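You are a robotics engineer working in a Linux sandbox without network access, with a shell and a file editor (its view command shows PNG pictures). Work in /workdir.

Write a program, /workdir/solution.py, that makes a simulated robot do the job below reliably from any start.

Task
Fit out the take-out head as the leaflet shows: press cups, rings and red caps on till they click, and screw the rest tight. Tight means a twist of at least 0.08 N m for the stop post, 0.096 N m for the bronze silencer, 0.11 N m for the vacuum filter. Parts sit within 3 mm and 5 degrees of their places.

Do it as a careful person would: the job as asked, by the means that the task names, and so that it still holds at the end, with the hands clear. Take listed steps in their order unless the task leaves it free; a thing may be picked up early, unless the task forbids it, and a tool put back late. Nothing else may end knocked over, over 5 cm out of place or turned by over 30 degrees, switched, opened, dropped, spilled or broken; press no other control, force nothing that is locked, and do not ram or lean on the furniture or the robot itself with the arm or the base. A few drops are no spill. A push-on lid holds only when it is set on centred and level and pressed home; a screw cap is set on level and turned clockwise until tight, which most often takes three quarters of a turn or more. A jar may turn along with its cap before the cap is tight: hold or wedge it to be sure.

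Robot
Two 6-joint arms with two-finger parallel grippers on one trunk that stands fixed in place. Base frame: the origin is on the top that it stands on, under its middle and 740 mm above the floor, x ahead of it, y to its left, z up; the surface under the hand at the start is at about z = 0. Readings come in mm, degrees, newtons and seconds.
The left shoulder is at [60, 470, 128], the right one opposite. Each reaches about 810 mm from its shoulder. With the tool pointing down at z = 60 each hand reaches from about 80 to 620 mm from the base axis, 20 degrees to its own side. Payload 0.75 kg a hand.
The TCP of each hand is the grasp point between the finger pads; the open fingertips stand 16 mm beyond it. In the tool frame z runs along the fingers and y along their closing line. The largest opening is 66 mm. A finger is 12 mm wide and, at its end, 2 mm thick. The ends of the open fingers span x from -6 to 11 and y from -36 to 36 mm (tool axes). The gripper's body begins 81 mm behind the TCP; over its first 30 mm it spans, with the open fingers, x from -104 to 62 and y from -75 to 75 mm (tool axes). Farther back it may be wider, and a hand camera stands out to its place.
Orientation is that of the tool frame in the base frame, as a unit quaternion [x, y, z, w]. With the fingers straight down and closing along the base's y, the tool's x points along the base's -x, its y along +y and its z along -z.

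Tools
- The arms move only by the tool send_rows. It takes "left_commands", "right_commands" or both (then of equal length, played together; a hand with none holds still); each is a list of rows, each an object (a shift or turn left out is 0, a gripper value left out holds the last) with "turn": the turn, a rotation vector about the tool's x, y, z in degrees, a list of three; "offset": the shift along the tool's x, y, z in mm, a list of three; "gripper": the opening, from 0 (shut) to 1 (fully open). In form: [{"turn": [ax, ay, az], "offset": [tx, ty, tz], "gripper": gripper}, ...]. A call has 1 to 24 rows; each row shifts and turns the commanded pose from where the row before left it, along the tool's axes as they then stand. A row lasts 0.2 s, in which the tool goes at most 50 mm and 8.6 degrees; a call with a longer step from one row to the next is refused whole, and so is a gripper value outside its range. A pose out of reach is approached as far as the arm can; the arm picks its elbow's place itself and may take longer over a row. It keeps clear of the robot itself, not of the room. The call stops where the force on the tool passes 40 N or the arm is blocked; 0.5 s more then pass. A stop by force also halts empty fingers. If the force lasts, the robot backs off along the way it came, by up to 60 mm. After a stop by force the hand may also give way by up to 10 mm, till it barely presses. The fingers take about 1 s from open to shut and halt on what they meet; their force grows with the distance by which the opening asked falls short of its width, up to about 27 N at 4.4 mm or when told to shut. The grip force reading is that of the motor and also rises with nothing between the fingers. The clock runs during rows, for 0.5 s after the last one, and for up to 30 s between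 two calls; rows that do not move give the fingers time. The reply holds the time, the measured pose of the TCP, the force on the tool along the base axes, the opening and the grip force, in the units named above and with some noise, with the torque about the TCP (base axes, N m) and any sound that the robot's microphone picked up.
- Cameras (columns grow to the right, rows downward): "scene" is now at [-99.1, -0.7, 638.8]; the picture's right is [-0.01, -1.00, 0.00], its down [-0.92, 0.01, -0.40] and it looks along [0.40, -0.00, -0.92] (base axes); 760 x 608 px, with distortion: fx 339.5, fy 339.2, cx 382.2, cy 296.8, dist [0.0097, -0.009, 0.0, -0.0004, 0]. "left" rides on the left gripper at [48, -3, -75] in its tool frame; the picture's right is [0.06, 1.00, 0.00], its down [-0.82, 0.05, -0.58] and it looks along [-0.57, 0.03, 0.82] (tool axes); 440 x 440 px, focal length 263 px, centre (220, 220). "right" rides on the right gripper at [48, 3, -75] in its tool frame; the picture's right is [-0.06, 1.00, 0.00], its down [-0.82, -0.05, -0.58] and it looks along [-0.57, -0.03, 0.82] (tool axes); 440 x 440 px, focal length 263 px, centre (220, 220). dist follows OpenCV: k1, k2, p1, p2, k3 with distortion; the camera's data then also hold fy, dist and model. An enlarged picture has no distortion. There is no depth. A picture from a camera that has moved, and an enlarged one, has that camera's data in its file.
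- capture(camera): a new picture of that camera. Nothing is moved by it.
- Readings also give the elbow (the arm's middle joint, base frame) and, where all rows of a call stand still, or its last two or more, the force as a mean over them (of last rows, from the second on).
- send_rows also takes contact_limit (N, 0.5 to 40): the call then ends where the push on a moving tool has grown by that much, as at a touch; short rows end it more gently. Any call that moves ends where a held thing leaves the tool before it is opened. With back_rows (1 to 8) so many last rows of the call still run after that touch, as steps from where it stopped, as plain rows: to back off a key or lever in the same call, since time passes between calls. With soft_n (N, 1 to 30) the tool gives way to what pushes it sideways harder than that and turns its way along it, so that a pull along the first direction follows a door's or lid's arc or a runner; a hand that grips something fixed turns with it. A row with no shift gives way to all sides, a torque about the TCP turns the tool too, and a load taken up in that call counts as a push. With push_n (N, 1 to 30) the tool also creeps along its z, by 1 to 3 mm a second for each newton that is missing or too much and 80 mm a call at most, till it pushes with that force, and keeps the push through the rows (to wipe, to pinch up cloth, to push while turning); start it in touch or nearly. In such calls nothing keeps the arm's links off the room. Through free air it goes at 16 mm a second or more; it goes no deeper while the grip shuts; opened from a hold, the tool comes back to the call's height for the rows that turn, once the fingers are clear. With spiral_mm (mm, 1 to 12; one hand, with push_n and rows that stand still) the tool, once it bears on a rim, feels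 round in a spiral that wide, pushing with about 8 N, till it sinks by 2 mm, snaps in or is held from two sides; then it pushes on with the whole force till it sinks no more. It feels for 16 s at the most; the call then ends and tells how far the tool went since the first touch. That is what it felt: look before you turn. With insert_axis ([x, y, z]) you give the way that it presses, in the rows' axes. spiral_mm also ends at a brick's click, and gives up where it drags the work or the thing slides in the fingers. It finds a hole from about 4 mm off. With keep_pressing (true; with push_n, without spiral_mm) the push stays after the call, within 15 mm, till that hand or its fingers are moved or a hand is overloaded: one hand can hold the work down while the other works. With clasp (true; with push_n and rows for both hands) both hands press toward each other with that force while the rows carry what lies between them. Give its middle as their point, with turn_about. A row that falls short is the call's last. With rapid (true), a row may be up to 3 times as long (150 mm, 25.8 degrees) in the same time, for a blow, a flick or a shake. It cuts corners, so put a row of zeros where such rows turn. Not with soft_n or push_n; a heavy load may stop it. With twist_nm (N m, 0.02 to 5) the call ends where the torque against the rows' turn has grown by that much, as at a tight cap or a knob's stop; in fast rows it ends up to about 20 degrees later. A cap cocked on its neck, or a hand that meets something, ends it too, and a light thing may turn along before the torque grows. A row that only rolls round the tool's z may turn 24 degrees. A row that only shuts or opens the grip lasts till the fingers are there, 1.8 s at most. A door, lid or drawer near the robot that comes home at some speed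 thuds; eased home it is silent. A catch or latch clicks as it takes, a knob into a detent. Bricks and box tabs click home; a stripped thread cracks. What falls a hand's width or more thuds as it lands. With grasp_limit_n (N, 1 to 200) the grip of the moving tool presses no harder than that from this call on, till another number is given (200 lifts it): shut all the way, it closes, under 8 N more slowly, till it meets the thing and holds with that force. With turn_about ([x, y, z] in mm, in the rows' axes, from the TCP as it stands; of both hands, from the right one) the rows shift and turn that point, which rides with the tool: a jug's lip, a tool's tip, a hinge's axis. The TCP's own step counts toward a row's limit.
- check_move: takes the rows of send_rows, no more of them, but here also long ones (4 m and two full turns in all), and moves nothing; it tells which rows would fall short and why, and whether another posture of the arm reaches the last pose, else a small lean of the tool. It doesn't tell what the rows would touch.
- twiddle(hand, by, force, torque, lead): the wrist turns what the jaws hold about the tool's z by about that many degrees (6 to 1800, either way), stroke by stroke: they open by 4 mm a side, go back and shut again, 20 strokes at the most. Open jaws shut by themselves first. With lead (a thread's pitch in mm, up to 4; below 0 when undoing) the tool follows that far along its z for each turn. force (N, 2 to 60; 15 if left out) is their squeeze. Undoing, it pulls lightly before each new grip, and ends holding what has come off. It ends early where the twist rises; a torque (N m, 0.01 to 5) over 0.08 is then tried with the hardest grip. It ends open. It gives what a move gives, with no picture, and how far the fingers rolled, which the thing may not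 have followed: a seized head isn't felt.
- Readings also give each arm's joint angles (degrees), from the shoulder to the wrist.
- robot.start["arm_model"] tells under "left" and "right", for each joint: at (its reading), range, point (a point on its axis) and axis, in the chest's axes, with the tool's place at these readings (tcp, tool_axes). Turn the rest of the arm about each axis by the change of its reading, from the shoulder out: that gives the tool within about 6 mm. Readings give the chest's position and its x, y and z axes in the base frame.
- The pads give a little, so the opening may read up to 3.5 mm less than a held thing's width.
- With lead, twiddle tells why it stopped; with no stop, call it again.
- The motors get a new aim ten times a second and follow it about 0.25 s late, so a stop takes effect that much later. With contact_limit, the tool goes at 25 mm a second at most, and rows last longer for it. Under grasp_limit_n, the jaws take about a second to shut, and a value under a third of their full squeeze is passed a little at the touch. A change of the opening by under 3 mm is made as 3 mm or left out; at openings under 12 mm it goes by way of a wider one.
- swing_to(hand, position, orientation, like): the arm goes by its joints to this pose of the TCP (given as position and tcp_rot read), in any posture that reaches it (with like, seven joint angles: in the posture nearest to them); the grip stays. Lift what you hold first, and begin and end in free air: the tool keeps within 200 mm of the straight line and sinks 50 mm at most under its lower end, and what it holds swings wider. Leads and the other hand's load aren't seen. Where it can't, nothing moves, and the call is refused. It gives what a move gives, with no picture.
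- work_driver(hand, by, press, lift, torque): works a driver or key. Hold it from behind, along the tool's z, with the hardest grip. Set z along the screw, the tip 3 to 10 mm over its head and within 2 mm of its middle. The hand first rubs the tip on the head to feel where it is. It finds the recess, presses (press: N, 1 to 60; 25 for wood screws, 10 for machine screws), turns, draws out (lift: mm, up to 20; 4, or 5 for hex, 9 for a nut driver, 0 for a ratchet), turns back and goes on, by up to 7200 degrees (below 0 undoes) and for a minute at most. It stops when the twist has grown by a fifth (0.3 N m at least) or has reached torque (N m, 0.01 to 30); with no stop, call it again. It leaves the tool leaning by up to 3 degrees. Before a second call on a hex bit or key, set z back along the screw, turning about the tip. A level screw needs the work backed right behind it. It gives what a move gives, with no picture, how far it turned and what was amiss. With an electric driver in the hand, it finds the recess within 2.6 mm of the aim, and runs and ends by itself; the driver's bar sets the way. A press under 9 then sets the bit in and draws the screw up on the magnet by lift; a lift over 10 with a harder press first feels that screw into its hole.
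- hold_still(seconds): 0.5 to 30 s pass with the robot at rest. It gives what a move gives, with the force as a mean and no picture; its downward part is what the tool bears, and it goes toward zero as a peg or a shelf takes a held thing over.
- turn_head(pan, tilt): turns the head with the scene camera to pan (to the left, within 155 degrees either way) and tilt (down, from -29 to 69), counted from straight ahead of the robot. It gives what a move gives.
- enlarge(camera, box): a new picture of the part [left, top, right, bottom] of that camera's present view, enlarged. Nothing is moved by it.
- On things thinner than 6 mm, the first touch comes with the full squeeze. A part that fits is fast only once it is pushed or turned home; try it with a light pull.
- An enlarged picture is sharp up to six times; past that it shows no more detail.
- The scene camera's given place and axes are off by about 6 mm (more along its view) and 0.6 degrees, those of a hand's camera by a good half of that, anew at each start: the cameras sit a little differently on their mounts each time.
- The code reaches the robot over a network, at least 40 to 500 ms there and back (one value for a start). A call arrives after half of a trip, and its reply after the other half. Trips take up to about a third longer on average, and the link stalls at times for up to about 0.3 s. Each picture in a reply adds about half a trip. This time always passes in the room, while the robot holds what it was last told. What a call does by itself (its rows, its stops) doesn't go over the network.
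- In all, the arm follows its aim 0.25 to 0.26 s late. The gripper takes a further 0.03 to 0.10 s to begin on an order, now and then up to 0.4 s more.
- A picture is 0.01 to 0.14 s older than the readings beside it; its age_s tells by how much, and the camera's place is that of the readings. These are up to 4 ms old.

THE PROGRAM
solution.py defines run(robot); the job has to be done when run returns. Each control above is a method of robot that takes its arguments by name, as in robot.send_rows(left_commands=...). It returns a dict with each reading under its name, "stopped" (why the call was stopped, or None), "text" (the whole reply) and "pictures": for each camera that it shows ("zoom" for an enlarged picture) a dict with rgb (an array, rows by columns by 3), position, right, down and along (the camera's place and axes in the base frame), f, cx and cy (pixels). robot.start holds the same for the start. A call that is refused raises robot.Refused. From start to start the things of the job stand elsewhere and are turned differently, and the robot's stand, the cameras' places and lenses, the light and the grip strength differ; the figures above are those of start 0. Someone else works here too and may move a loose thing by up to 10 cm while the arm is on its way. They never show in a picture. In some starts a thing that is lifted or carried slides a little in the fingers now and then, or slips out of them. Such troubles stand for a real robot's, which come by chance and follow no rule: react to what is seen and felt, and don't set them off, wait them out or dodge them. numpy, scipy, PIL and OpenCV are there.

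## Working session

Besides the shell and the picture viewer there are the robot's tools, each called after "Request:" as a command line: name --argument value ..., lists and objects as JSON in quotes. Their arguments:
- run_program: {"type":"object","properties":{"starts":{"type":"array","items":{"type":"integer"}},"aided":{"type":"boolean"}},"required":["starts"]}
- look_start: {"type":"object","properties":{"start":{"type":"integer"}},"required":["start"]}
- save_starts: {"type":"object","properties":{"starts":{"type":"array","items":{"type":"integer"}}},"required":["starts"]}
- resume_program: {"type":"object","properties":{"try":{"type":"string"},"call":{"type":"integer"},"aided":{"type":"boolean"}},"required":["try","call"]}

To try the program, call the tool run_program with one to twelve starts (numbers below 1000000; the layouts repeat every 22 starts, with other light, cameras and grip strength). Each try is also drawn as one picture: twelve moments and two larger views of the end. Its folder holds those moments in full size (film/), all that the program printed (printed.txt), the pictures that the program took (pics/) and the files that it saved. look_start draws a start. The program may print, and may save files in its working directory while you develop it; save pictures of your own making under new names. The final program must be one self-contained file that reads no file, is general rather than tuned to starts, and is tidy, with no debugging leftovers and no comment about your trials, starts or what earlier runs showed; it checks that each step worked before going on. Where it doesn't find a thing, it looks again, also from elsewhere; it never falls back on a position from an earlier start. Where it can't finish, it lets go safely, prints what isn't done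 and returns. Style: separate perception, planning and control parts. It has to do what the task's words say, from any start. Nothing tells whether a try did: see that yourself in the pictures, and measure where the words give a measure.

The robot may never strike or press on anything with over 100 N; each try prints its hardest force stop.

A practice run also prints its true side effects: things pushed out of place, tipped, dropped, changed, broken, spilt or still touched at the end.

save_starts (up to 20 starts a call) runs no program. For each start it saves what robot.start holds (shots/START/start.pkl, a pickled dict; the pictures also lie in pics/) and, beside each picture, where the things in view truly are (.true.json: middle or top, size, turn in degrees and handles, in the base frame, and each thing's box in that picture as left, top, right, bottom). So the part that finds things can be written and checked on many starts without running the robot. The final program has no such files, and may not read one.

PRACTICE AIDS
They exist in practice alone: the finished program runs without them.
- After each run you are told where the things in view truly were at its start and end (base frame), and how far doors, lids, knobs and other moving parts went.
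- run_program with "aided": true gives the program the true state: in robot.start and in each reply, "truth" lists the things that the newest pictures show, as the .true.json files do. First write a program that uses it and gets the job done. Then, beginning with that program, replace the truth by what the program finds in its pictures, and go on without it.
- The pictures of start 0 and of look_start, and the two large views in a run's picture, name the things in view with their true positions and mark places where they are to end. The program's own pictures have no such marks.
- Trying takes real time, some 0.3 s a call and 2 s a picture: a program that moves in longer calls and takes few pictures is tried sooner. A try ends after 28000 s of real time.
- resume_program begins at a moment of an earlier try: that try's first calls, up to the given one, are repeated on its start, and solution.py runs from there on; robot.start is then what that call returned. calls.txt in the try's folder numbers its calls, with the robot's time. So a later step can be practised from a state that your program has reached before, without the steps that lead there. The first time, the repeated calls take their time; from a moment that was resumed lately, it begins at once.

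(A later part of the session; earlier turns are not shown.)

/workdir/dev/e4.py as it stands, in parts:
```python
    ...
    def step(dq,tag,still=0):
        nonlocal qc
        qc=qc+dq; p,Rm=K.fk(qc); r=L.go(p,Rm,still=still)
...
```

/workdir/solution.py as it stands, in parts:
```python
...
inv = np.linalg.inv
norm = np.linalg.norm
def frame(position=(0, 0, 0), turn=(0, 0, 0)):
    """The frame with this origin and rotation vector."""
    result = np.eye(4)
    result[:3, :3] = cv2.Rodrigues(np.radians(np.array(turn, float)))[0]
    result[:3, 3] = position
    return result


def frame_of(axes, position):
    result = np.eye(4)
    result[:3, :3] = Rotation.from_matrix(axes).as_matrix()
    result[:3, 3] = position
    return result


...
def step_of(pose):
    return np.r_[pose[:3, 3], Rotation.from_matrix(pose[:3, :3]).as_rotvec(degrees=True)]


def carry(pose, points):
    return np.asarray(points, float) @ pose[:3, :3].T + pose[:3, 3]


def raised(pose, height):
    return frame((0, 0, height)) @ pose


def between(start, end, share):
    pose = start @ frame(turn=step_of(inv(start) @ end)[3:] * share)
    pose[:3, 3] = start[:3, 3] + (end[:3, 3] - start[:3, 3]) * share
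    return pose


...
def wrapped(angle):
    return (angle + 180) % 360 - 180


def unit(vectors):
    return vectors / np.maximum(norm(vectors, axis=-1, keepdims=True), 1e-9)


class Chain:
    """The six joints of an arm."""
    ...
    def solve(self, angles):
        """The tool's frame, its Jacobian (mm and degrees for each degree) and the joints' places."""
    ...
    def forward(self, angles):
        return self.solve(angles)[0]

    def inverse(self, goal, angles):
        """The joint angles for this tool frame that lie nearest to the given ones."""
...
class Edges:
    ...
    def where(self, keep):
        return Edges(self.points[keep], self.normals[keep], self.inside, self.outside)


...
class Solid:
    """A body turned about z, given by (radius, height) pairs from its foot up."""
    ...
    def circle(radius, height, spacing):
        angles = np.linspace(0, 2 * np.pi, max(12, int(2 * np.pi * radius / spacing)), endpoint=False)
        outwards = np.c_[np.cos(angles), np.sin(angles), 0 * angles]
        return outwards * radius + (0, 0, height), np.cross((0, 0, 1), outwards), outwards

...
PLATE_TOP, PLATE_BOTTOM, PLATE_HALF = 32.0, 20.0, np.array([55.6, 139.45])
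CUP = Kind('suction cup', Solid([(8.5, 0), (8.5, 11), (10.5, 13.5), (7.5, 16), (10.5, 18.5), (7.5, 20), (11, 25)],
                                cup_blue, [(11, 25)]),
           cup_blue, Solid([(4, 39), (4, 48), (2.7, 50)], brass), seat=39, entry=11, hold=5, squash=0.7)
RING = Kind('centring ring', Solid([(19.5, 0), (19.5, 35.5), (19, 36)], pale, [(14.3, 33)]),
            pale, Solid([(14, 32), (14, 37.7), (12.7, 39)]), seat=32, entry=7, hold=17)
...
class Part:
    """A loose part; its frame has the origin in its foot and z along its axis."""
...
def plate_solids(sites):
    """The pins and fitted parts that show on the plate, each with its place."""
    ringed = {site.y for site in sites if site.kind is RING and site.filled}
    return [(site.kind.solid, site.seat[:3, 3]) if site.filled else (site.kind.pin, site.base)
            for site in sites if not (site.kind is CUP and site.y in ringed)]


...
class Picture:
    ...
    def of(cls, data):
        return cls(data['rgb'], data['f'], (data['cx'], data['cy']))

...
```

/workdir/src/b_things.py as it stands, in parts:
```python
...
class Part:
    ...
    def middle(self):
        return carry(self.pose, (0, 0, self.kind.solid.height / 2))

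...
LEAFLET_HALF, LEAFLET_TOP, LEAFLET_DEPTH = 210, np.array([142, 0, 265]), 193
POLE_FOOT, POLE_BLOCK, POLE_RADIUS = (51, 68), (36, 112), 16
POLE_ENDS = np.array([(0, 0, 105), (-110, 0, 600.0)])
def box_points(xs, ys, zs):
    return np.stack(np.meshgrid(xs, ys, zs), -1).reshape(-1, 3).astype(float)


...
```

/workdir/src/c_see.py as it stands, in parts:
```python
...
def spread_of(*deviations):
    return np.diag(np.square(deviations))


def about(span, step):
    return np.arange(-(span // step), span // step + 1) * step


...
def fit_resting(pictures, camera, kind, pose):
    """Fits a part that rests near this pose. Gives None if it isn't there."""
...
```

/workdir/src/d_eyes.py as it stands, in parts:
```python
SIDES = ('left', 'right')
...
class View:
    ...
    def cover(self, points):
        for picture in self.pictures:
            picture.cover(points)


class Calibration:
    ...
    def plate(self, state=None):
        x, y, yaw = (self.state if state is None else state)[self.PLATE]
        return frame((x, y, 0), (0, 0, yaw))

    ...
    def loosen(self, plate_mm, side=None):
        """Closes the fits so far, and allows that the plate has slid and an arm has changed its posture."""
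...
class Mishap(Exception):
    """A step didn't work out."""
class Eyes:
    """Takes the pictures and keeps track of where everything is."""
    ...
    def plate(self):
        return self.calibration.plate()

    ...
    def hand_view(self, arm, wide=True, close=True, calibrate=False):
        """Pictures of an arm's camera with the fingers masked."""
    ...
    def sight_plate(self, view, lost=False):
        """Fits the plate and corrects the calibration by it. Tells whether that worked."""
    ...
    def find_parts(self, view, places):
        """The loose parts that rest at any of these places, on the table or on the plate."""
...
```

View /workdir/v/a.png

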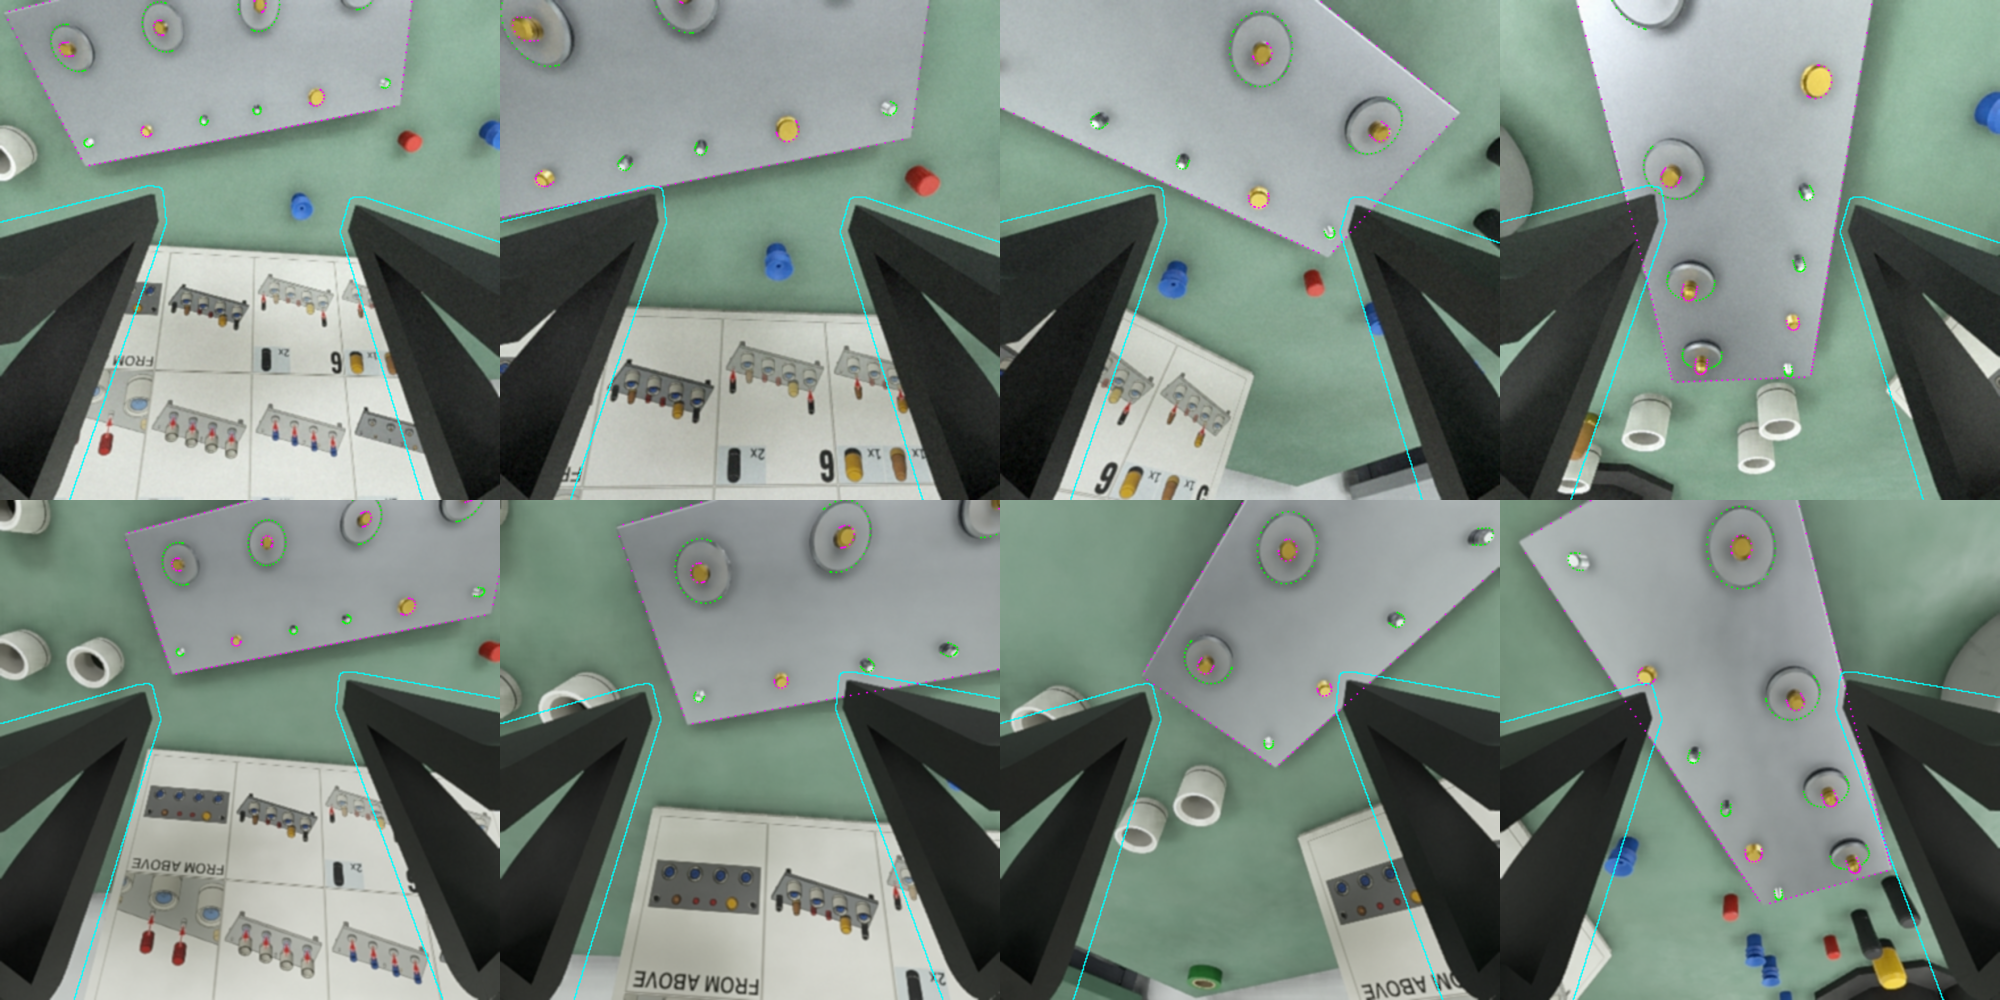

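```bash
cd /workdir; cat > src/e_plan.py <<'EOF'


# ======================================================================================================
# Planning
# ======================================================================================================

TIP = 15.5             # how far the fingertips stand beyond the TCP
TRAVEL_HEIGHT = 135    # of the TCP; what it holds then clears everything on the plate
REACH = 540            # from the shoulder, as far as the arm works well with its fingers down
ROLL_LIMIT = 160
CORRIDOR = 250         # at this distance from its shoulder a hand can swing round freely
PARKED = np.array([230, 0, 230, 0, 0, 0.0])


# A stance gives the tool's pose round its shoulder: radius, azimuth, height, roll, sway and lean.

def tools_at(chain, stances):
    radius, azimuth, height, roll, sway, lean = np.atleast_2d(stances).T
    tools = np.tile(np.eye(4), (len(radius), 1, 1))
    tools[:, :3, :3] = Rotation.from_euler('ZXY', np.c_[azimuth + roll, sway, lean + 180], degrees=True).as_matrix()
    tools[:, :2, 3] = chain.shoulder[:2] + radius[:, None] * np.c_[np.cos(np.radians(azimuth)), np.sin(np.radians(azimuth))]
    tools[:, 2, 3] = height
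    return tools


def stance_over(chain, point, roll=0.0, lean=0.0):
    x, y = point[:2] - chain.shoulder[:2]
    return np.array([np.hypot(x, y), np.degrees(np.arctan2(y, x)), point[2], roll, 0, lean])


def stance_of(chain, tool):
    stance = stance_over(chain, tool[:3, 3])
    yaw, stance[4], stance[5] = Rotation.from_matrix(tool[:3, :3] * (-1, 1, -1)).as_euler('ZXY', degrees=True)
    stance[3] = wrapped(yaw - stance[1])
    return stance


def holding(chain, place, in_hand, roll, lean):
    """The tool's frame that brings a point of the tool frame to this place."""
    tool = tools_at(chain, stance_over(chain, place, roll, lean))[0]
    tool[:3, 3] -= tool[:3, :3] @ in_hand
    return tool


def hand_shape(opening, held=None):
    """Points on the hand, and on what it holds, in the tool frame."""
    fingers = [(2.5 + across * (5.5 + 0.3 * up), side * (opening / 2 + out), 16 - up)
               for up in (0, 6, 13, 21, 30, 45, 70) for across in (-1, 0, 1) for side in (1, -1)
               for out in (0.1 * up, 2 + min(0.47 * up, 22))]
    rail = box_points((-33, 0, 33), about(77, 11), (-78, -105))
    camera = box_points((45, 62), (-12, 12), (-72, -100))
    motor = box_points(np.linspace(-122, -50, 6), about(32, 16), (-100, -145))
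    wrist = [Solid.circle(45, height, 20)[0] for height in (-150, -200, -240)]
    return np.vstack([fingers, rail, camera, motor, *wrist] + ([carry(held.pose, held.kind.solid.hull())] if held else []))


class Room:
    """What the hands have to keep clear of."""

    def __init__(self, eyes, without=None):
        self.to_plate = inv(eyes.plate)
        self.to_leaflet = None if eyes.leaflet is None else inv(eyes.leaflet)
        posts = [(0, 0, *POLE_FOOT), (0, 0, *POLE_BLOCK)]
        for chain in eyes.calibration.chains.values():
            posts += [(*chain.shoulder[:2], 110, 20), (*chain.shoulder[:2], 62, 170)]
        for solid, place in plate_solids([site for site in eyes.sites if site is not without]):
            posts.append((*carry(eyes.plate, place)[:2], solid.radius, place[2] + solid.height))
        for part in eyes.parts:
            if part is not without:
                hull = carry(part.pose, part.kind.solid.hull())
                posts.append((*part.middle[:2], norm((hull - part.middle)[:, :2], axis=1).max(), hull[:, 2].max()))
        self.posts = np.array(posts)

    def distance(self, points):
        """From each point to the nearest obstacle; the table and the plate count from 6 mm under their tops."""
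        along = POLE_ENDS[1] - POLE_ENDS[0]
        on_pole = POLE_ENDS[0] + np.outer(np.clip((points - POLE_ENDS[0]) @ along / (along @ along), 0, 1), along)
        local = carry(self.to_plate, points)
        distances = [norm(points - on_pole, axis=1) - POLE_RADIUS - 8, 3 * points[:, 2] + 6,
                     np.maximum((abs(local[:, :2]) - PLATE_HALF).max(1), 3 * (local[:, 2] - PLATE_TOP) + 6)]
        if self.to_leaflet is not None:
            x, y, z = carry(self.to_leaflet, points).T
            up = unit(LEAFLET_TOP)
            distances.append(np.max([z * up[0] - x * up[2], abs(y) - LEAFLET_HALF, z - LEAFLET_TOP[2], x - LEAFLET_DEPTH], 0) - 6)
        distances, low = np.min(distances, 0), points[:, 2] < 200
        x, y, radius, top = self.posts.T
        beside = np.hypot(points[low, :1] - x, points[low, 1:2] - y) - radius
        distances[low] = np.minimum(distances[low], np.maximum(beside, points[low, 2:] - top).min(1))
        return distances

    def clearance(self, tools, shape):
        return np.array([self.distance(carry(tool, shape)).min() for tool in tools])

    def clearance_above(self, tool, shape):
        """The least clearance on the way straight down to this frame."""
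        heights = np.linspace(0, max(TRAVEL_HEIGHT - tool[2, 3], 0), 4)
        return self.clearance([raised(tool, height) for height in heights], shape).min()


def stances_through(corners):
    """Steps from stance to stance that are short enough for a row each."""
    steps = []
    for start, end in zip(corners, corners[1:]):
        radius, azimuth, height, roll, sway, lean = end - start
        way = norm([radius, np.radians(azimuth) * max(start[0], end[0]), height])
        count = int(np.ceil(max(way / 30, norm([azimuth + roll, sway, lean]) / 7)))
        steps += [start + (end - start) * (index + 1) / count for index in range(count)]
    return np.array(steps or corners[-1:])


def plan_route(room, chain, shape, start, goal):
    """The stances of a clear way at travelling height: direct, or drawn in toward the shoulder."""
    options = [[start, goal]]
    for radius in (min(start[0], goal[0]), 340, CORRIDOR):
        for rolls in ((start[3], goal[3]), (start[3],) * 2, (goal[3],) * 2, (0, 0)):
            first, second = start.copy(), goal.copy()
            first[0], second[0], (first[3], second[3]) = radius, radius, rolls
            options.append([start, first, second, goal])
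    best, least = None, np.inf
    for corners in options:
        stances = stances_through(corners)
        if len(stances) < least:
            cost = len(stances) + (np.maximum(18 - room.clearance(tools_at(chain, stances), shape), 0) ** 2).sum() / 10
            if cost < least:
                best, least = stances, cost
    return best


def wide_opening(kind):
    return 2 * kind.solid.radius + 14


def grasp_point(kind):
    """Where a standing part's axis is to pass the fingertips, in the tool frame."""
    return np.array([0.0 if kind.twist else 1.0, 0, TIP])


def grasp_of(chain, part, roll, lean):
    return holding(chain, part.pose[:3, 3] + (0, 0, part.kind.hold), grasp_point(part.kind), roll, lean)


def ranked_turns(room, tool_for, shape, leans=(0,), wanted=0):
    """Rolls and leans with their clearances, the best first."""
    options = [(roll, lean, room.clearance_above(tool_for(roll, lean), shape))
               for lean in leans for roll in about(ROLL_LIMIT - 10, 15)]
    return sorted(options, key=lambda option: abs(option[0] - wanted) / 40 + abs(option[1]) / 3 - min(option[2], 12))


def plan_grasps(room, chain, part):
    return ranked_turns(room, lambda roll, lean: grasp_of(chain, part, roll, lean),
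                        hand_shape(wide_opening(part.kind)), leans=(0, -12, 12))


def pivot_of(held):
    """By how much a held part is turned about the closing line of the fingers."""
    return np.degrees(np.arctan2(held.pose[0, 2], -held.pose[2, 2]))


def placing(chain, held, place, roll):
    """The tool's frame that stands the held part upright at this place."""
    return holding(chain, place, held.pose[:3, 3], roll, pivot_of(held) if abs(pivot_of(held)) > 2 else 0)


def plan_stroke(room, chain, kind, seat):
    """The rolls between which the hand can turn freely on a screwed part, the higher first."""
    rolls = about(ROLL_LIMIT, 10)
    tools = [grasp_of(chain, Part(kind, frame(seat)), roll, 0) for roll in rolls]
    shape = hand_shape(wide_opening(kind))
    clearances = np.minimum([room.clearance_above(tool, shape[shape[:, 2] < -60]) - 8 for tool in tools],
                            room.clearance(tools, shape))
    spans = [(high, low) for high in range(len(rolls)) for low in range(max(high - 24, 0), high - 5)]
    high, low = max(spans, key=lambda span: 4 * min(clearances[span[1]:span[0] + 1].min(), 5) + span[0] - span[1]
                    - abs(rolls[span[0]] + rolls[span[1]]) / 100)
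    return rolls[high], rolls[low]


def distance_from(chain, point):
    return norm(point[:2] - chain.shoulder[:2])


def plan_spot(room, plate, chains, kind):
    """A free place to stand a part on, within good reach of these arms."""
    table = box_points(np.arange(60, 440, 12), about(400, 12), 0)
    places = np.vstack([table, carry(plate, box_points(about(40, 4), about(124, 4), PLATE_TOP))])
    on_table = np.arange(len(places)) < len(table)
    space = room.distance(places + (0, 0, 8)) - kind.solid.radius + np.where(on_table, 0, 6)
    reach = np.max([norm(places[:, :2] - chain.shoulder[:2], axis=1) for chain in chains], 0)
    costs = np.maximum(reach - REACH + 30, 0) / 3 - np.minimum(space, 20) + np.where(on_table, 0, 8)
    options = []
    for _ in range(6):
        index = costs.argmin()
        part = Part(kind, frame(places[index]))
        clearance = min(plan_grasps(room, chain, part)[0][2] for chain in chains)
        options.append((costs[index] - 2 * min(clearance, 10), index))
        costs[norm(places - places[index], axis=1) < 25] = np.inf
    return places[min(options)[1]]


def plan_looks(room, chain, plate):
    """Stances that show the plate from different sides, to calibrate the arm by."""
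    near_half = carry(plate, (0, 50 * np.sign(carry(inv(plate), chain.shoulder)[1]), 0))
    radius, azimuth = stance_over(chain, near_half)[:2]
    looks = []
    for back, height, wanted, lean in ((10, 215, 0, 0), (0, 150, 70, 0), (0, 150, -70, 0), (150, 150, 0, -25)):
        options = [np.array([min(radius, 480) - back, azimuth, height, roll, 0, lean]) for roll in about(90, 15)]
        clearances = room.clearance(tools_at(chain, options), hand_shape(66))
        looks.append(options[np.argmax(np.minimum(clearances, 35) - abs(about(90, 15) - wanted) / 15)])
    return looks
EOF
cat > src/f_arm.py <<'EOF'


# ======================================================================================================
# Control
# ======================================================================================================

class Arm:
    """Moves one arm. Its joints are soft and stick, so their aims lead the wanted angles by a modelled lag."""
    FULL_OPENING = 66
    EASING = (1.15, 1, 0.7, 0.45, 0.25, 0.12, 0.04, 0)
    RUN_UP = np.array([0.4, -0.6, 0, 0.8, 0.5, 1.0])                    # so that each joint arrives from one side
    SOFTNESS = np.degrees([0, 1 / 125, 0.7 / 190, 0, 0, 0])             # of the joints that push, for each N m
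    SLACK = np.array([0, 0.7, 0.35, 0, 0, 0])                           # by this the push goes before the arm rises

    def __init__(self, robot, side, calibration):
        self.robot, self.side, self.calibration, self.chain = robot, side, calibration, calibration.chains[side]
        self.angles = np.array(robot.start[side + '_joint angles'])[Chain.JOINTS]
        self.note(robot.start)
        self.aim, self.headings, self.drift = self.angles.copy(), np.ones(6), np.zeros(6)
        self.held = None

    def note_tool(self, tool):
        self.angles = self.chain.inverse(tool, self.angles)

    def note(self, reply):
        self.angles = np.array(reply[self.side + '_joint angles'])[Chain.JOINTS]
        self.note_tool(frame_of(Rotation.from_quat(reply[self.side + '_tcp_rot']).as_matrix(), reply[self.side + '_position']))
        self.opening, self.twist = reply[self.side + '_grip_width'], reply[self.side + '_ft_torque'][2]
        self.text, self.stopped = reply['text'], reply['stopped']

    @property
    def tool(self):
        return self.chain.forward(self.angles + self.calibration.offsets(self.side))

    @property
    def stance(self):
        return stance_of(self.chain, self.tool)

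    @property
    def shape(self):
        return hand_shape(self.opening, self.held)

    def path_through(self, tools):
        """The joint readings at which the tool truly has these frames."""
        offsets, path = self.calibration.offsets(self.side), [self.angles]
        for tool in tools:
            path.append(self.chain.inverse(tool, path[-1] + offsets) - offsets)
        return path[1:]

    def lag(self, angles, headings):
        """By how much the joints come to rest off their aims after moving these ways."""
        radius = distance_from(self.chain, self.chain.forward(angles)[:3, 3])
        return self.drift + np.where(
            headings > 0, [-0.1, -0.41 + 0.0012 * radius, -0.1, -0.24, -0.3, -0.2],
            [0.06, min(2.3, 0.12 + 0.0048 * radius), 0.87 + 0.0017 * max(0, radius - 400), 0.22, 0.28, 0.07])

    def rows_to(self, aims, longest=45, sharpest=8):
        rows, start = [], self.chain.forward(self.aim)
        for end in map(self.chain.forward, aims):
            whole = step_of(inv(start) @ end)
            count = max(1, int(np.ceil(max(norm(whole[:3]) / longest, norm(whole[3:]) / sharpest))))
            poses = [between(start, end, index / count) for index in range(count + 1)]
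            steps = [step_of(inv(before) @ after) for before, after in zip(poses, poses[1:])]
            rows += [{'offset': step[:3].tolist(), 'turn': step[3:].tolist()} for step in steps]
            start = end
        return rows

    def send(self, rows, aim, may_stop=False, **options):
        """Plays rows that lead to this aim."""
        for first in range(0, len(rows), 24):
            self.note(self.robot.send_rows(**{self.side + '_commands': rows[first:first + 24]}, **options))
            if self.stopped or 'out of reach' in self.text:
                self.aim, self.drift = self.angles.copy(), np.zeros(6)
                if not may_stop:
                    raise Mishap(f'the {self.side} arm was stopped: {self.stopped or "out of reach"}')
                return
        self.aim = aim

    def can_reach(self, tools):
        path = self.path_through(tools)
        if ((path < self.chain.limits[:, 0] + 1) | (path > self.chain.limits[:, 1] - 1)).any():
            return False
        rows = self.rows_to(path, longest=900, sharpest=60)
        return 'fall short' not in self.robot.check_move(**{self.side + '_commands': rows})['text']

    def follow(self, path):
        aims, before = [], self.angles
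        for angles in path:
            headings = np.where(abs(angles - before) > 0.02, np.sign(angles - before), self.headings)
            if not aims and (headings != self.headings)[1:3].any():
                aims.append(self.aim + 0.85 * (self.lag(before, self.headings) - self.lag(before, headings)))
            aims.append(angles - self.lag(angles, headings))
            self.headings, before = headings, angles
        self.send(self.rows_to(aims), aims[-1])

    def glide(self, stances):
        self.follow(self.path_through(tools_at(self.chain, stances)))

    def shift_to(self, goal, step):
        start = self.tool
        count = max(1, int(np.ceil(norm(goal[:3, 3] - start[:3, 3]) / step)))
        self.follow(self.path_through([between(start, goal, (index + 1) / count) for index in range(count)]))

    def rise_to(self, height):
        """Goes straight up, slowly at first."""
        start = self.tool
        way = height - start[2, 3]
        if way > 3:
            heights = [share for share in (3, 6, 10, 15, 22, 32, 45, 65, 90) if share < way - 2] + [way]
            self.follow(self.path_through([raised(start, share) for share in heights]))

    def settle(self, goal, tolerance, rise=20, tries=6):
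        """Comes down on the goal again and again, learning the aims' drift, till it arrives closely enough."""
        end, high = self.path_through([goal, raised(goal, rise)])
        drifts = []
        for _ in range(tries):
            if self.tool[2, 3] < goal[2, 3] + rise - 5:
                self.shift_to(raised(goal, 0.6 * rise), 4)
            self.follow([end + (high - end + self.RUN_UP) * share for share in self.EASING])
            drifts.append(self.drift + self.angles - self.aim - self.lag(end, self.headings))
            self.drift = np.mean(drifts[-2:], 0)
            miss = self.tool[:3, 3] - goal[:3, 3]
            if norm(miss[:2]) < tolerance and abs(miss[2]) < 1 + tolerance:
                break
        self.resting_lag = self.angles - self.aim
        if norm(miss) > 3 + tolerance:
            raise Mishap(f'the {self.side} arm does not get to its goal')

    def bear(self, goal, sink=0.0, force=0.0, ease=False):
        """After settling, goes on down over the goal by a step from where the tool is, and pushes with a force."""
        angles, = self.path_through([raised(goal, self.tool[2, 3] - sink - goal[2, 3])])
        torques = -np.degrees(self.chain.solve(angles)[1][2]) / 1000 * force
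        aim = angles - self.resting_lag + self.SOFTNESS * torques - ease * self.SLACK
        self.send(self.rows_to([aim], 10), aim, may_stop=True)

    def roll(self, angle, **options):
        """Turns clockwise as seen from above, by the last joint alone."""
        count = int(np.ceil(abs(angle) / 20))
        sense = -np.sign(self.chain.solve(self.angles)[1][5, 5])
        self.headings[5] = sense * np.sign(angle)
        self.send([{'turn': [0, 0, float(angle / count)]}] * count, self.aim + np.eye(6)[5] * sense * angle,
                  may_stop=True, **options)

    def grip(self, opening):
        self.send([{'gripper': float(min(opening / self.FULL_OPENING, 1))}], self.aim, may_stop=True)

    @property
    def clicked(self):
        return any(line.startswith('heard') and ('snap' in line or 'click' in line) for line in self.text.split('\n'))
EOF
cat > src/g_job.py <<'EOF'


class Job:
    HOVER = 60   # how far above a grasp the hand looks at the part
    ATTEMPTS = 5

    def __init__(self, robot):
        self.eyes = Eyes(robot)
        self.calibration = self.eyes.calibration
        self.arms = [Arm(robot, side, self.calibration) for side in SIDES]

    # Getting about

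    def travel(self, arm, goal):
        """Takes a hand to this stance, or to travelling height above it, with the other hand out of the way."""
        if goal is not PARKED:
            for other in self.arms:
                if other is not arm:
                    self.park(other)
        arm.rise_to(TRAVEL_HEIGHT)
        goal = np.r_[goal[:2], max(goal[2], TRAVEL_HEIGHT), goal[3:]]
        arm.glide(plan_route(Room(self.eyes), arm.chain, arm.shape, arm.stance, goal))

    def park(self, arm):
        if abs(arm.stance - PARKED)[:3].max() > 20:
            self.travel(arm, PARKED)

    def hover(self, arm, tool):
        self.travel(arm, stance_of(arm.chain, tool))
        arm.settle(tool, 4, tries=3)

    def reachable(self, arm, options, tool_for):
        """The first of these rolls and leans with which the arm can come straight down."""
        for roll, lean, clearance in options[:25]:
            tool = tool_for(roll, lean)
            high = raised(tool, max(TRAVEL_HEIGHT - tool[2, 3], 0))
            inward = [np.r_[CORRIDOR, stance[1], 200, 0, 0, 0] for stance in (arm.stance, stance_of(arm.chain, tool))]
            if clearance > -1 and arm.can_reach([*tools_at(arm.chain, inward), high, tool]):
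                return roll, lean
        raise Mishap(f'there is no clear way for the {arm.side} hand')

    def survey(self):
        for arm in self.arms:
            self.park(arm)
        self.eyes.survey()

    def prepare(self):
        """Clears the view, then calibrates each arm on the plate."""
        for arm in self.arms:
            start = arm.stance
            arm.glide(stances_through([start, np.r_[CORRIDOR, start[1:]], PARKED]))
        self.eyes.survey()
        for arm in self.arms:
            good = 0
            for stance in plan_looks(Room(self.eyes), arm.chain, self.eyes.plate):
                self.travel(arm, stance)
                arm.settle(tools_at(arm.chain, stance)[0], 25, tries=1)
                good += self.eyes.sight_plate(self.eyes.hand_view(arm, calibrate=not good), lost=not good)
            if good < 2:
                raise Mishap(f'the {arm.side} camera does not find the plate')
        self.calibration.loosen(0)
        self.survey()

    # Handling a part

    def pick(self, arm, part):
        kind = part.kind
        arm.grip(wide_opening(kind))
        for _ in range(3):
            room = Room(self.eyes, without=part)
            roll, lean = self.reachable(arm, plan_grasps(room, arm.chain, part),
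                                        lambda roll, lean: grasp_of(arm.chain, part, roll, lean))
            planned = grasp_of(arm.chain, part, roll, lean)
            self.hover(arm, raised(planned, self.HOVER))
            part = self.eyes.sight_around(self.eyes.hand_view(arm, close=False), part)
            grasp = grasp_of(arm.chain, part, roll, lean)
            clearance = Room(self.eyes, without=part).clearance_above(grasp, arm.shape)
            if norm((grasp - planned)[:3, 3]) < 15 and clearance > min(room.clearance_above(planned, arm.shape) - 1, 4):
                break
        for _ in range(2):
            arm.settle(grasp, 0.8, rise=30, tries=4)
            part = self.eyes.sight_again(self.eyes.hand_view(arm, wide=False), part)
            grasp = grasp_of(arm.chain, part, roll, lean)
            if norm((grasp - arm.tool)[:3, 3]) < 2:
                break
        arm.grip(0)
        if arm.opening < 0.8 * kind.solid.radius:
            raise Mishap(f'the fingers missed the {kind.name}')
        self.eyes.parts.remove(part)
        foot = carry(inv(arm.tool), part.pose[:3, 3]) * (1, 0, 1)
        arm.held = Part(kind, frame(foot, (0, 180 - lean, 0)))
        arm.rise_to(TRAVEL_HEIGHT)
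        self.check_hold(arm)

    def check_hold(self, arm):
        if arm.opening < 0.8 * arm.held.kind.solid.radius:
            raise Mishap(f'the {arm.held.kind.name} has slipped out of the fingers')

    def let_go(self, arm, goal):
        arm.bear(goal, ease=True)
        kind, arm.held = arm.held.kind, None
        arm.grip(2 * kind.solid.radius + 10)

    def set_down(self, arm, place):
        """Stands the held part on a free place."""
        kind = arm.held.kind

        def tool_for(roll, lean=0):
            return placing(arm.chain, arm.held, place, roll)

        roll, _ = self.reachable(arm, ranked_turns(Room(self.eyes), tool_for, hand_shape(wide_opening(kind))), tool_for)
        self.hover(arm, raised(tool_for(roll), 45))
        self.eyes.sight_held(self.eyes.hand_view(arm, wide=False), arm)
        goal = tool_for(roll)
        arm.settle(raised(goal, 4), 1.5)
        self.lower(arm, goal, -1.5)
        part = Part(kind, frame(place))
        self.let_go(arm, goal)
        self.eyes.parts.append(part)
        arm.rise_to(TRAVEL_HEIGHT)
        return part

    def lower(self, arm, goal, depth=0.0):
        """Lets the tool sink without force till it rests on something or is at this height over the goal."""
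        for _ in range(24):
            height = arm.tool[2, 3] - goal[2, 3]
            if height < depth + 0.3 or arm.clicked:
                break
            arm.bear(goal, sink=min(2.5, height - depth + 0.5))
            if arm.tool[2, 3] - goal[2, 3] > height - 0.5:
                break
        return arm.tool[2, 3] - goal[2, 3]

    def line_up(self, arm, site, roll):
        """Brings the held part just over its pin. Gives the tool's frame for the part in its seat."""
        kind = site.kind
        above = (CUP.seat + CUP.solid.height - RING.seat if kind is RING else kind.entry) + 1.5

        def goal():
            return placing(arm.chain, arm.held, carry(self.eyes.plate, site.seat[:3, 3]), roll)

        self.hover(arm, raised(goal(), max(kind.entry + 35, above + 20)))
        self.check_hold(arm)
        view = self.eyes.hand_view(arm)
        self.eyes.sight_held(view, arm)
        self.calibration.loosen(2, arm.side)
        if not self.eyes.sight_plate(view):
            raise Mishap('the plate is not where it was')
        for _ in range(3):
            aimed = goal()
            arm.settle(raised(aimed, above), 0.4)
            self.eyes.sight_held(self.eyes.hand_view(arm, wide=False), arm)
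            if norm((goal() - aimed)[:2, 3]) < 0.7:
                break
        return goal()

    def press(self, arm, goal, most):
        """Pushes harder and harder till the part clicks home. Tells whether it did."""
        self.lower(arm, goal)
        for force in np.arange(2, most + 1, 2):
            if arm.clicked or arm.stopped or arm.tool[2, 3] < goal[2, 3] - 4:
                break
            arm.bear(goal, sink=1, force=force)
        return arm.clicked

    def press_on(self, arm, site):
        def tool_for(roll, lean=0):
            return placing(arm.chain, arm.held, carry(self.eyes.plate, site.seat[:3, 3]), roll)

        options = ranked_turns(Room(self.eyes, without=site), tool_for, hand_shape(wide_opening(site.kind)))
        goal = self.line_up(arm, site, self.reachable(arm, options, tool_for)[0])
        clicked = self.press(arm, goal, 24)
        self.let_go(arm, goal)
        return clicked

    def screw_on(self, arm, site):
        kind, seat = site.kind, carry(self.eyes.plate, site.seat[:3, 3])
        first, last = plan_stroke(Room(self.eyes, without=site), arm.chain, kind, seat)
        goal = self.line_up(arm, site, first)
        self.lower(arm, goal)
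        arm.bear(goal, sink=1, force=2)
        for stroke in range(int(1900 // (first - last)) + 1):
            arm.roll(first - last, twist_nm=kind.twist + 0.01)
            if arm.stopped:
                break
            if stroke == 0:
                arm.bear(goal, ease=True)
            arm.grip(2 * kind.solid.radius + 9)
            arm.roll(last - first)
            arm.grip(0)
        else:
            self.let_go(arm, goal)
            return False
        twist = 0
        for _ in range(6):
            arm.roll(5)
            twist = max(twist, arm.twist)
            if twist > 1.6 * kind.twist + 0.08:
                break
        arm.held = None
        arm.grip(2 * kind.solid.radius + 10)
        return twist > kind.twist + 0.07

    def inspect(self, arm, site):
        """Rises off a part and gives how far it stands above its seat, or None if it isn't on its pin."""
        arm.rise_to(arm.tool[2, 3] + 45)
        self.calibration.loosen(3, arm.side)
        return self.eyes.sight_fitted(self.eyes.hand_view(arm), site)

    # The whole job

    def nearest_arm(self, point):
        return min(self.arms, key=lambda arm: distance_from(arm.chain, point))

    def fit(self, site):
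        seat = carry(self.eyes.plate, site.seat[:3, 3])
        parts = [part for part in self.eyes.parts if part.kind is site.kind and part.upright]
        if not parts:
            raise Mishap(f'no loose {site.kind.name} is to be seen')
        part = min(parts, key=lambda part: norm(part.middle - seat))
        arm = self.nearest_arm(part.middle)
        self.pick(arm, part)
        if distance_from(arm.chain, seat) > REACH:
            spot = plan_spot(Room(self.eyes), self.eyes.plate, [arm.chain for arm in self.arms], site.kind)
            part = self.set_down(arm, spot)
            arm = self.nearest_arm(seat)
            self.pick(arm, part)
        home = (self.screw_on if site.kind.twist else self.press_on)(arm, site)
        gap = self.inspect(arm, site)
        site.done = home and gap is not None and gap < 2
        if not site.done:
            raise Mishap(f'the {site.kind.name} is not home')

    def recover(self):
        for arm in self.arms:
            if arm.held and arm.opening > 0.8 * arm.held.kind.solid.radius:
                self.set_down(arm, plan_spot(Room(self.eyes), self.eyes.plate, [arm.chain], arm.held.kind))
            arm.held = None
            arm.grip(max(arm.opening, 30))
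        self.survey()

    def do(self):
        self.prepare()
        for site in self.eyes.sites:
            for _ in range(self.ATTEMPTS):
                try:
                    self.fit(site)
                    break
                except Mishap as mishap:
                    print(f'{mishap}; looking again')
                    if site.filled:
                        break
                    self.recover()
        for arm in self.arms:
            self.park(arm)


def run(robot):
    job = Job(robot)
    try:
        job.do()
    except (Mishap, robot.Refused) as trouble:
        print(f'Stopped: {trouble}')
    missing = [site.kind.name for site in job.eyes.sites if not site.done]
    print('Not done: ' + ', '.join(missing) if missing else 'The take-out head is fitted out.')
EOF
cat >> src/d_eyes.py <<'EOF'

    def sight_around(self, view, part):
        """Finds the parts round this one anew, and gives it as it is now."""
        camera = self.calibration.camera(view)
        places = part.middle * (1, 1, 0) + box_points(about(80, 4), about(80, 4), 0)
        seen = self.find_parts(view, places)
        for new in seen:
            self.parts = [old for old in self.parts if norm(old.middle - new.middle) > 1.5 * new.kind.solid.radius]
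        same = [new for new in seen if new.kind is part.kind and norm(new.middle - part.middle) < 20]
        self.parts = [old for old in self.parts if old is not part] + seen
        if not same:
            raise Mishap(f'the {part.kind.name} is not where it was')
        return min(same, key=lambda new: norm(new.middle - part.middle))

    def sight_again(self, view, part):
        """Refines where a part rests."""
        seen = fit_resting(view.pictures, self.calibration.camera(view), part.kind, part.pose)
        if seen is None:
            raise Mishap(f'the {part.kind.name} is not between the fingers')
        part.pose = seen.pose
        return part

    def sight_held(self, view, arm):
        """Measures how the part sits in the fingers, and masks it."""
        kind, mount = arm.held.kind, self.calibration.mount(arm.side)

        def refined(pose, spread):
            return align(view.pictures[-1:], kind.solid.outline, pose, spread, (3, 2, 1, 0.6, 0.6), masked=False,
                         width=kind.squash, width_spread=0.1 if kind.squash < 1 else 1e-4)

        fit = refined(inv(mount) @ arm.held.pose, spread_of(2, 0.5, 1.5, 1, 4, 0.01))
        if fit.support < 0.45:
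            raise Mishap(f'the {kind.name} does not show in the fingers')
        arm.held.pose = mount @ fit.pose
        view.cover(carry(fit.pose, kind.solid.hull()))

    def sight_fitted(self, view, site):
        """How far a part stands above its seat, or None if it isn't on its pin."""
        site.filled = True
        self.sight_plate(view)
        seat = inv(self.calibration.camera(view)) @ self.plate @ site.seat
        fit = align(view.pictures, site.kind.solid.outline, seat, spread_of(0.3, 0.3, 5, 1, 1, 0.01), (5, 3, 2, 1.2, 0.8))
        site.filled = fit.support > 0.5
        return step_of(inv(seat) @ fit.pose)[2] if site.filled else None
EOF
cat > dev/dbg.py <<'EOF'


import pickle, time, functools, traceback
np.set_printoptions(precision=2, suppress=True, linewidth=250)
LOG = []; TRACE = []; STATE = {}
def tr(*a): TRACE.append(' '.join(str(x) for x in a))
class Recorder:
    def __init__(s, robot): s._r = robot; s.start = robot.start; s.Refused = robot.Refused; LOG.append(('start', {}, robot.start))
    def __getattr__(s, name):
        def call(**kw):
            r = getattr(s._r, name)(**kw); LOG.append((name, kw, r))
            if name == 'send_rows':
                t = [l for l in r['text'].split('\n') if not l.startswith(('left', 'right', 'chest', 'head ', 't:', 'stops so', 'truth'))]
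                if t: tr('      >> #%d' % (len(LOG) - 1), r['stopped'], t)
            if 'truth' in r: STATE['truth'] = r['truth']
            return r
        return call
def wrap(cls, name, before=None, after=None):
    f = getattr(cls, name) if cls else globals()[name]
    @functools.wraps(f)
    def g(*a, **k):
        if before: tr('#%d' % len(LOG), name, before(*a, **k))
        r = f(*a, **k)
        if after: tr('   #%d' % (len(LOG) - 1), name, after(r, *a, **k))
        return r
    setattr(cls, name, g) if cls else globals().__setitem__(name, g)
FITS = []
_align = align
def align(pictures, outline, pose, *a, **k):
    f = _align(pictures, outline, pose, *a, **k); FITS.append((len(LOG) - 1, pictures, outline, pose, f)); del FITS[:-STATE.get('keep', 3)]; return f
def lastfit():
    _, _, _, p, f = FITS[-1]; return 'sup %.2f len %.0f w %.2f step %s' % (f.support, f.length, f.width, step_of(inv(p) @ f.pose))
def pp(p): return '%s%s q%.2f %s' % (p.kind.name.split()[1], '' if p.upright else '(LY %.1f)' % p.pose[2, 2], p.quality, p.middle.round(1))
wrap(Job, 'fit', before=lambda j, s: '=========== %s %s t=%.0f' % (s.kind.name, (s.x, s.y), [e[2]['t'] for e in LOG if 't' in e[2]][-1]))
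wrap(Job, 'pick', before=lambda j, a, p: a.side + ' ' + pp(p), after=lambda r, j, a, p: 'w %.1f held %s' % (a.opening, a.held.pose[:3, 3]))
wrap(Job, 'set_down', before=lambda j, a, p: '%s %s' % (a.side, p))
wrap(Job, 'reachable', after=lambda r, j, a, o, t: '%s clr %.1f rank %d' % (tuple(map(float, r)), [x for x in o if x[:2] == r][0][2], [x[:2] for x in o].index(r)))
wrap(None, 'plan_stroke', after=lambda r, *a: r)
wrap(None, 'plan_route', after=lambda r, room, ch, sh, s, g: 'n %d clr %.0f to %s' % (len(r), room.clearance(tools_at(ch, r), sh).min(), g.round()))
wrap(Eyes, 'survey', after=lambda r, e: 'plate %s leaflet %s\n      %s' % (e.calibration.state[30:], None if e.leaflet is None else step_of(e.leaflet)[[0, 1, 5]], '\n      '.join(map(pp, e.parts))))
wrap(Eyes, 'sight_plate', after=lambda r, e, v, *a, **k: '%s %s %s plate %s %s' % (v.camera, r, lastfit(), e.calibration.state[30:], e.calibration.offsets(v.camera) if v.camera != 'scene' else ''))
wrap(Eyes, 'sight_fingers', after=lambda r, e, v, *a: lastfit())
wrap(Eyes, 'sight_around', after=lambda r, e, v, p: '%s moved %s n=%d' % (pp(r), r.middle - p.middle, len(e.parts)))
wrap(Eyes, 'sight_again', after=lambda r, e, v, p: pp(r) + ' ' + lastfit())
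wrap(Eyes, 'sight_held', after=lambda r, e, v, a: 'foot %s pivot %.1f %s' % (a.held.pose[:3, 3], pivot_of(a.held), lastfit()))
wrap(Eyes, 'sight_fitted', after=lambda r, e, v, s: 'gap %s %s' % (r, lastfit()))
wrap(Arm, 'settle', after=lambda r, a, g, *b, **k: 'miss %s drift %s' % (a.tool[:3, 3] - g[:3, 3], a.drift))
wrap(Arm, 'bear', after=lambda r, a, g, **k: '%s %s F %s w %.1f' % (k, a.tool[:3, 3] - g[:3, 3], LOG[-1][2][a.side + '_force'], a.opening))
wrap(Arm, 'roll', after=lambda r, a, g, **k: '%.0f roll %.0f tz %.2f z %.1f w %.1f' % (g, a.stance[3], a.twist, a.tool[2, 3], a.opening))
_print = print
def print(*a): tr('PRINT', *a); _print(*a)
_run = run
def run(robot):
    t = time.process_time()
    try: _run(Recorder(robot))
    except Exception:
        tr(traceback.format_exc()); raise
    finally:
        _print('cpu %.0f s' % (time.process_time() - t))
        if not STATE.get('replay'):
            open('trace.txt', 'w').write('\n'.join(TRACE) + '\n'); pickle.dump(LOG, open('log.pkl', 'wb'))
EOF
cat > dev/only_prepare.py <<'EOF'
def _do(self):
    self.prepare()
Job.do=_do
EOF
cat src/*.py dev/dbg.py dev/only_prepare.py > solution.py; python -c "import solution"
```

```text
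(no output)
```

Request:
run_program --starts '[8,16,20]' --aided true

```text
start 8: the program ran to its end; ended at 86 s after 50 calls; force stops 0; side effects: none; picture: runs/018_start8/film.png
truly, at the start (base frame, mm): take-out head plate middle [179.0, 61.0, 25.0], turned -99.0 degrees; suction cup middle [213.0, 458.0, 13.0], turned -66.0 degrees; centring ring middle [183.0, -187.0, 18.0], turned -88.0 degrees; suction cup middle [371.0, 302.0, 13.0], turned -89.0 degrees; centring ring middle [184.0, -249.0, 18.0], turned -115.0 degrees; suction cup middle [120.0, 309.0, 13.0], turned -69.0 degrees; centring ring middle [243.0, -153.0, 18.0], turned -82.0 degrees; suction cup middle [292.0, 266.0, 13.0], turned -87.0 degrees; centring ring middle [176.0, -315.0, 18.0], turned -103.0 degrees; blanking cap middle [147.0, 252.0, 10.0], turned -129.0 degrees; stop post middle [30.0, 210.0, 21.0], turned -85.0 degrees; blanking cap middle [192.0, 244.0, 10.0], turned -108.0 degrees; stop post middle [61.0, 155.0, 21.0], turned -104.0 degrees; bronze silencer middle [12.0, -77.0, 19.0], turned -85.0 degrees; vacuum filter middle [71.0, 271.0, 20.0], turned -109.0 degrees; insulating tape middle [580.0, -470.0, 10.0], turned -90.0 degrees
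truly, at the end (base frame, mm): take-out head plate middle [179.0, 61.0, 25.0], turned -99.0 degrees; suction cup middle [213.0, 458.0, 13.0], turned -66.0 degrees; centring ring middle [183.0, -187.0, 18.0], turned -88.0 degrees; suction cup middle [371.0, 302.0, 13.0], turned -89.0 degrees; centring ring middle [184.0, -249.0, 18.0], turned -115.0 degrees; suction cup middle [120.0, 309.0, 13.0], turned -69.0 degrees; centring ring middle [243.0, -153.0, 18.0], turned -82.0 degrees; suction cup middle [292.0, 266.0, 13.0], turned -87.0 degrees; centring ring middle [176.0, -315.0, 18.0], turned -103.0 degrees; blanking cap middle [147.0, 252.0, 10.0], turned -129.0 degrees; stop post middle [30.0, 210.0, 21.0], turned -85.0 degrees; blanking cap middle [192.0, 244.0, 10.0], turned -108.0 degrees; stop post middle [61.0, 155.0, 21.0], turned -104.0 degrees; bronze silencer middle [12.0, -77.0, 19.0], turned -85.0 degrees; vacuum filter middle [71.0, 271.0, 20.0], turned -109.0 degrees; insulating tape middle [580.0, -470.0, 10.0], turned -90.0 degrees
Not done: suction cup, suction cup, suction cup, suction cup, centring ring, centring ring, centring ring, centring ring, blanking cap, blanking cap, bronze silencer, vacuum filter, stop post, stop post
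cpu 6 s

start 16: the program ran to its end; ended at 82 s after 50 calls; force stops 0; side effects: none; picture: runs/018_start16/film.png
truly, at the start (base frame, mm): take-out head plate middle [123.0, -40.0, 25.0], turned -89.0 degrees; suction cup middle [211.0, 356.0, 13.0], turned -113.0 degrees; centring ring middle [269.0, -229.0, 18.0], turned -88.0 degrees; suction cup middle [130.0, 223.0, 13.0], turned -72.0 degrees; centring ring middle [127.0, -260.0, 18.0], turned -128.0 degrees; suction cup middle [294.0, 97.0, 13.0], turned -73.0 degrees; centring ring middle [181.0, -351.0, 18.0], turned -71.0 degrees; suction cup middle [129.0, 173.0, 13.0], turned -94.0 degrees; centring ring middle [340.0, -340.0, 18.0], turned -79.0 degrees; blanking cap middle [58.0, 255.0, 10.0], turned -82.0 degrees; stop post middle [219.0, 115.0, 21.0], turned -60.0 degrees; blanking cap middle [62.0, 185.0, 10.0], turned -70.0 degrees; stop post middle [14.0, 155.0, 21.0], turned -120.0 degrees; bronze silencer middle [41.0, -254.0, 19.0], turned -105.0 degrees; vacuum filter middle [180.0, 283.0, 20.0], turned -106.0 degrees; insulating tape middle [580.0, -570.0, 10.0], turned -90.0 degrees
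truly, at the end (base frame, mm): take-out head plate middle [123.0, -40.0, 25.0], turned -89.0 degrees; suction cup middle [211.0, 356.0, 13.0], turned -113.0 degrees; centring ring middle [269.0, -229.0, 18.0], turned -88.0 degrees; suction cup middle [130.0, 223.0, 13.0], turned -72.0 degrees; centring ring middle [127.0, -260.0, 18.0], turned -128.0 degrees; suction cup middle [294.0, 97.0, 13.0], turned -73.0 degrees; centring ring middle [181.0, -351.0, 18.0], turned -71.0 degrees; suction cup middle [129.0, 173.0, 13.0], turned -94.0 degrees; centring ring middle [340.0, -340.0, 18.0], turned -79.0 degrees; blanking cap middle [58.0, 255.0, 10.0], turned -82.0 degrees; stop post middle [219.0, 115.0, 21.0], turned -60.0 degrees; blanking cap middle [62.0, 185.0, 10.0], turned -70.0 degrees; stop post middle [14.0, 155.0, 21.0], turned -120.0 degrees; bronze silencer middle [41.0, -254.0, 19.0], turned -105.0 degrees; vacuum filter middle [180.0, 283.0, 20.0], turned -106.0 degrees; insulating tape middle [580.0, -570.0, 10.0], turned -90.0 degrees
Not done: suction cup, suction cup, suction cup, suction cup, centring ring, centring ring, centring ring, centring ring, blanking cap, blanking cap, bronze silencer, vacuum filter, stop post, stop post
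cpu 7 s

start 20: the program ran to its end; ended at 82 s after 50 calls; force stops 0; side effects: none; picture: runs/018_start20/film.png
truly, at the start (base frame, mm): take-out head plate middle [162.0, -11.0, 25.0], turned -75.0 degrees; suction cup middle [235.0, 374.0, 13.0], turned -68.0 degrees; centring ring middle [120.0, -218.0, 18.0], turned -71.0 degrees; suction cup middle [300.0, 311.0, 13.0], turned -58.0 degrees; centring ring middle [98.0, -329.0, 18.0], turned -84.0 degrees; suction cup middle [141.0, 277.0, 13.0], turned -116.0 degrees; centring ring middle [256.0, -206.0, 18.0], turned -84.0 degrees; suction cup middle [262.0, 203.0, 13.0], turned -88.0 degrees; centring ring middle [238.0, -313.0, 18.0], turned -56.0 degrees; blanking cap middle [219.0, 239.0, 10.0], turned -125.0 degrees; stop post middle [30.0, 104.0, 21.0], turned -84.0 degrees; blanking cap middle [159.0, 208.0, 10.0], turned -68.0 degrees; stop post middle [99.0, 170.0, 21.0], turned -123.0 degrees; bronze silencer middle [193.0, -227.0, 19.0], turned -75.0 degrees; vacuum filter middle [76.0, 253.0, 20.0], turned -112.0 degrees; leaflet middle [392.0, 66.0, 133.0], turned -91.0 degrees
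truly, at the end (base frame, mm): take-out head plate middle [162.0, -11.0, 25.0], turned -75.0 degrees; suction cup middle [235.0, 374.0, 13.0], turned -68.0 degrees; centring ring middle [120.0, -218.0, 18.0], turned -71.0 degrees; suction cup middle [300.0, 311.0, 13.0], turned -58.0 degrees; centring ring middle [98.0, -329.0, 18.0], turned -84.0 degrees; suction cup middle [141.0, 277.0, 13.0], turned -116.0 degrees; centring ring middle [256.0, -206.0, 18.0], turned -84.0 degrees; suction cup middle [262.0, 203.0, 13.0], turned -88.0 degrees; centring ring middle [238.0, -313.0, 18.0], turned -56.0 degrees; blanking cap middle [219.0, 239.0, 10.0], turned -125.0 degrees; stop post middle [30.0, 104.0, 21.0], turned -84.0 degrees; blanking cap middle [159.0, 208.0, 10.0], turned -68.0 degrees; stop post middle [99.0, 170.0, 21.0], turned -123.0 degrees; bronze silencer middle [193.0, -227.0, 19.0], turned -75.0 degrees; vacuum filter middle [76.0, 253.0, 20.0], turned -112.0 degrees; insulating tape middle [580.0, -570.0, 10.0], turned -90.0 degrees
Not done: suction cup, suction cup, suction cup, suction cup, centring ring, centring ring, centring ring, centring ring, blanking cap, blanking cap, bronze silencer, vacuum filter, stop post, stop post
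cpu 7 s
```

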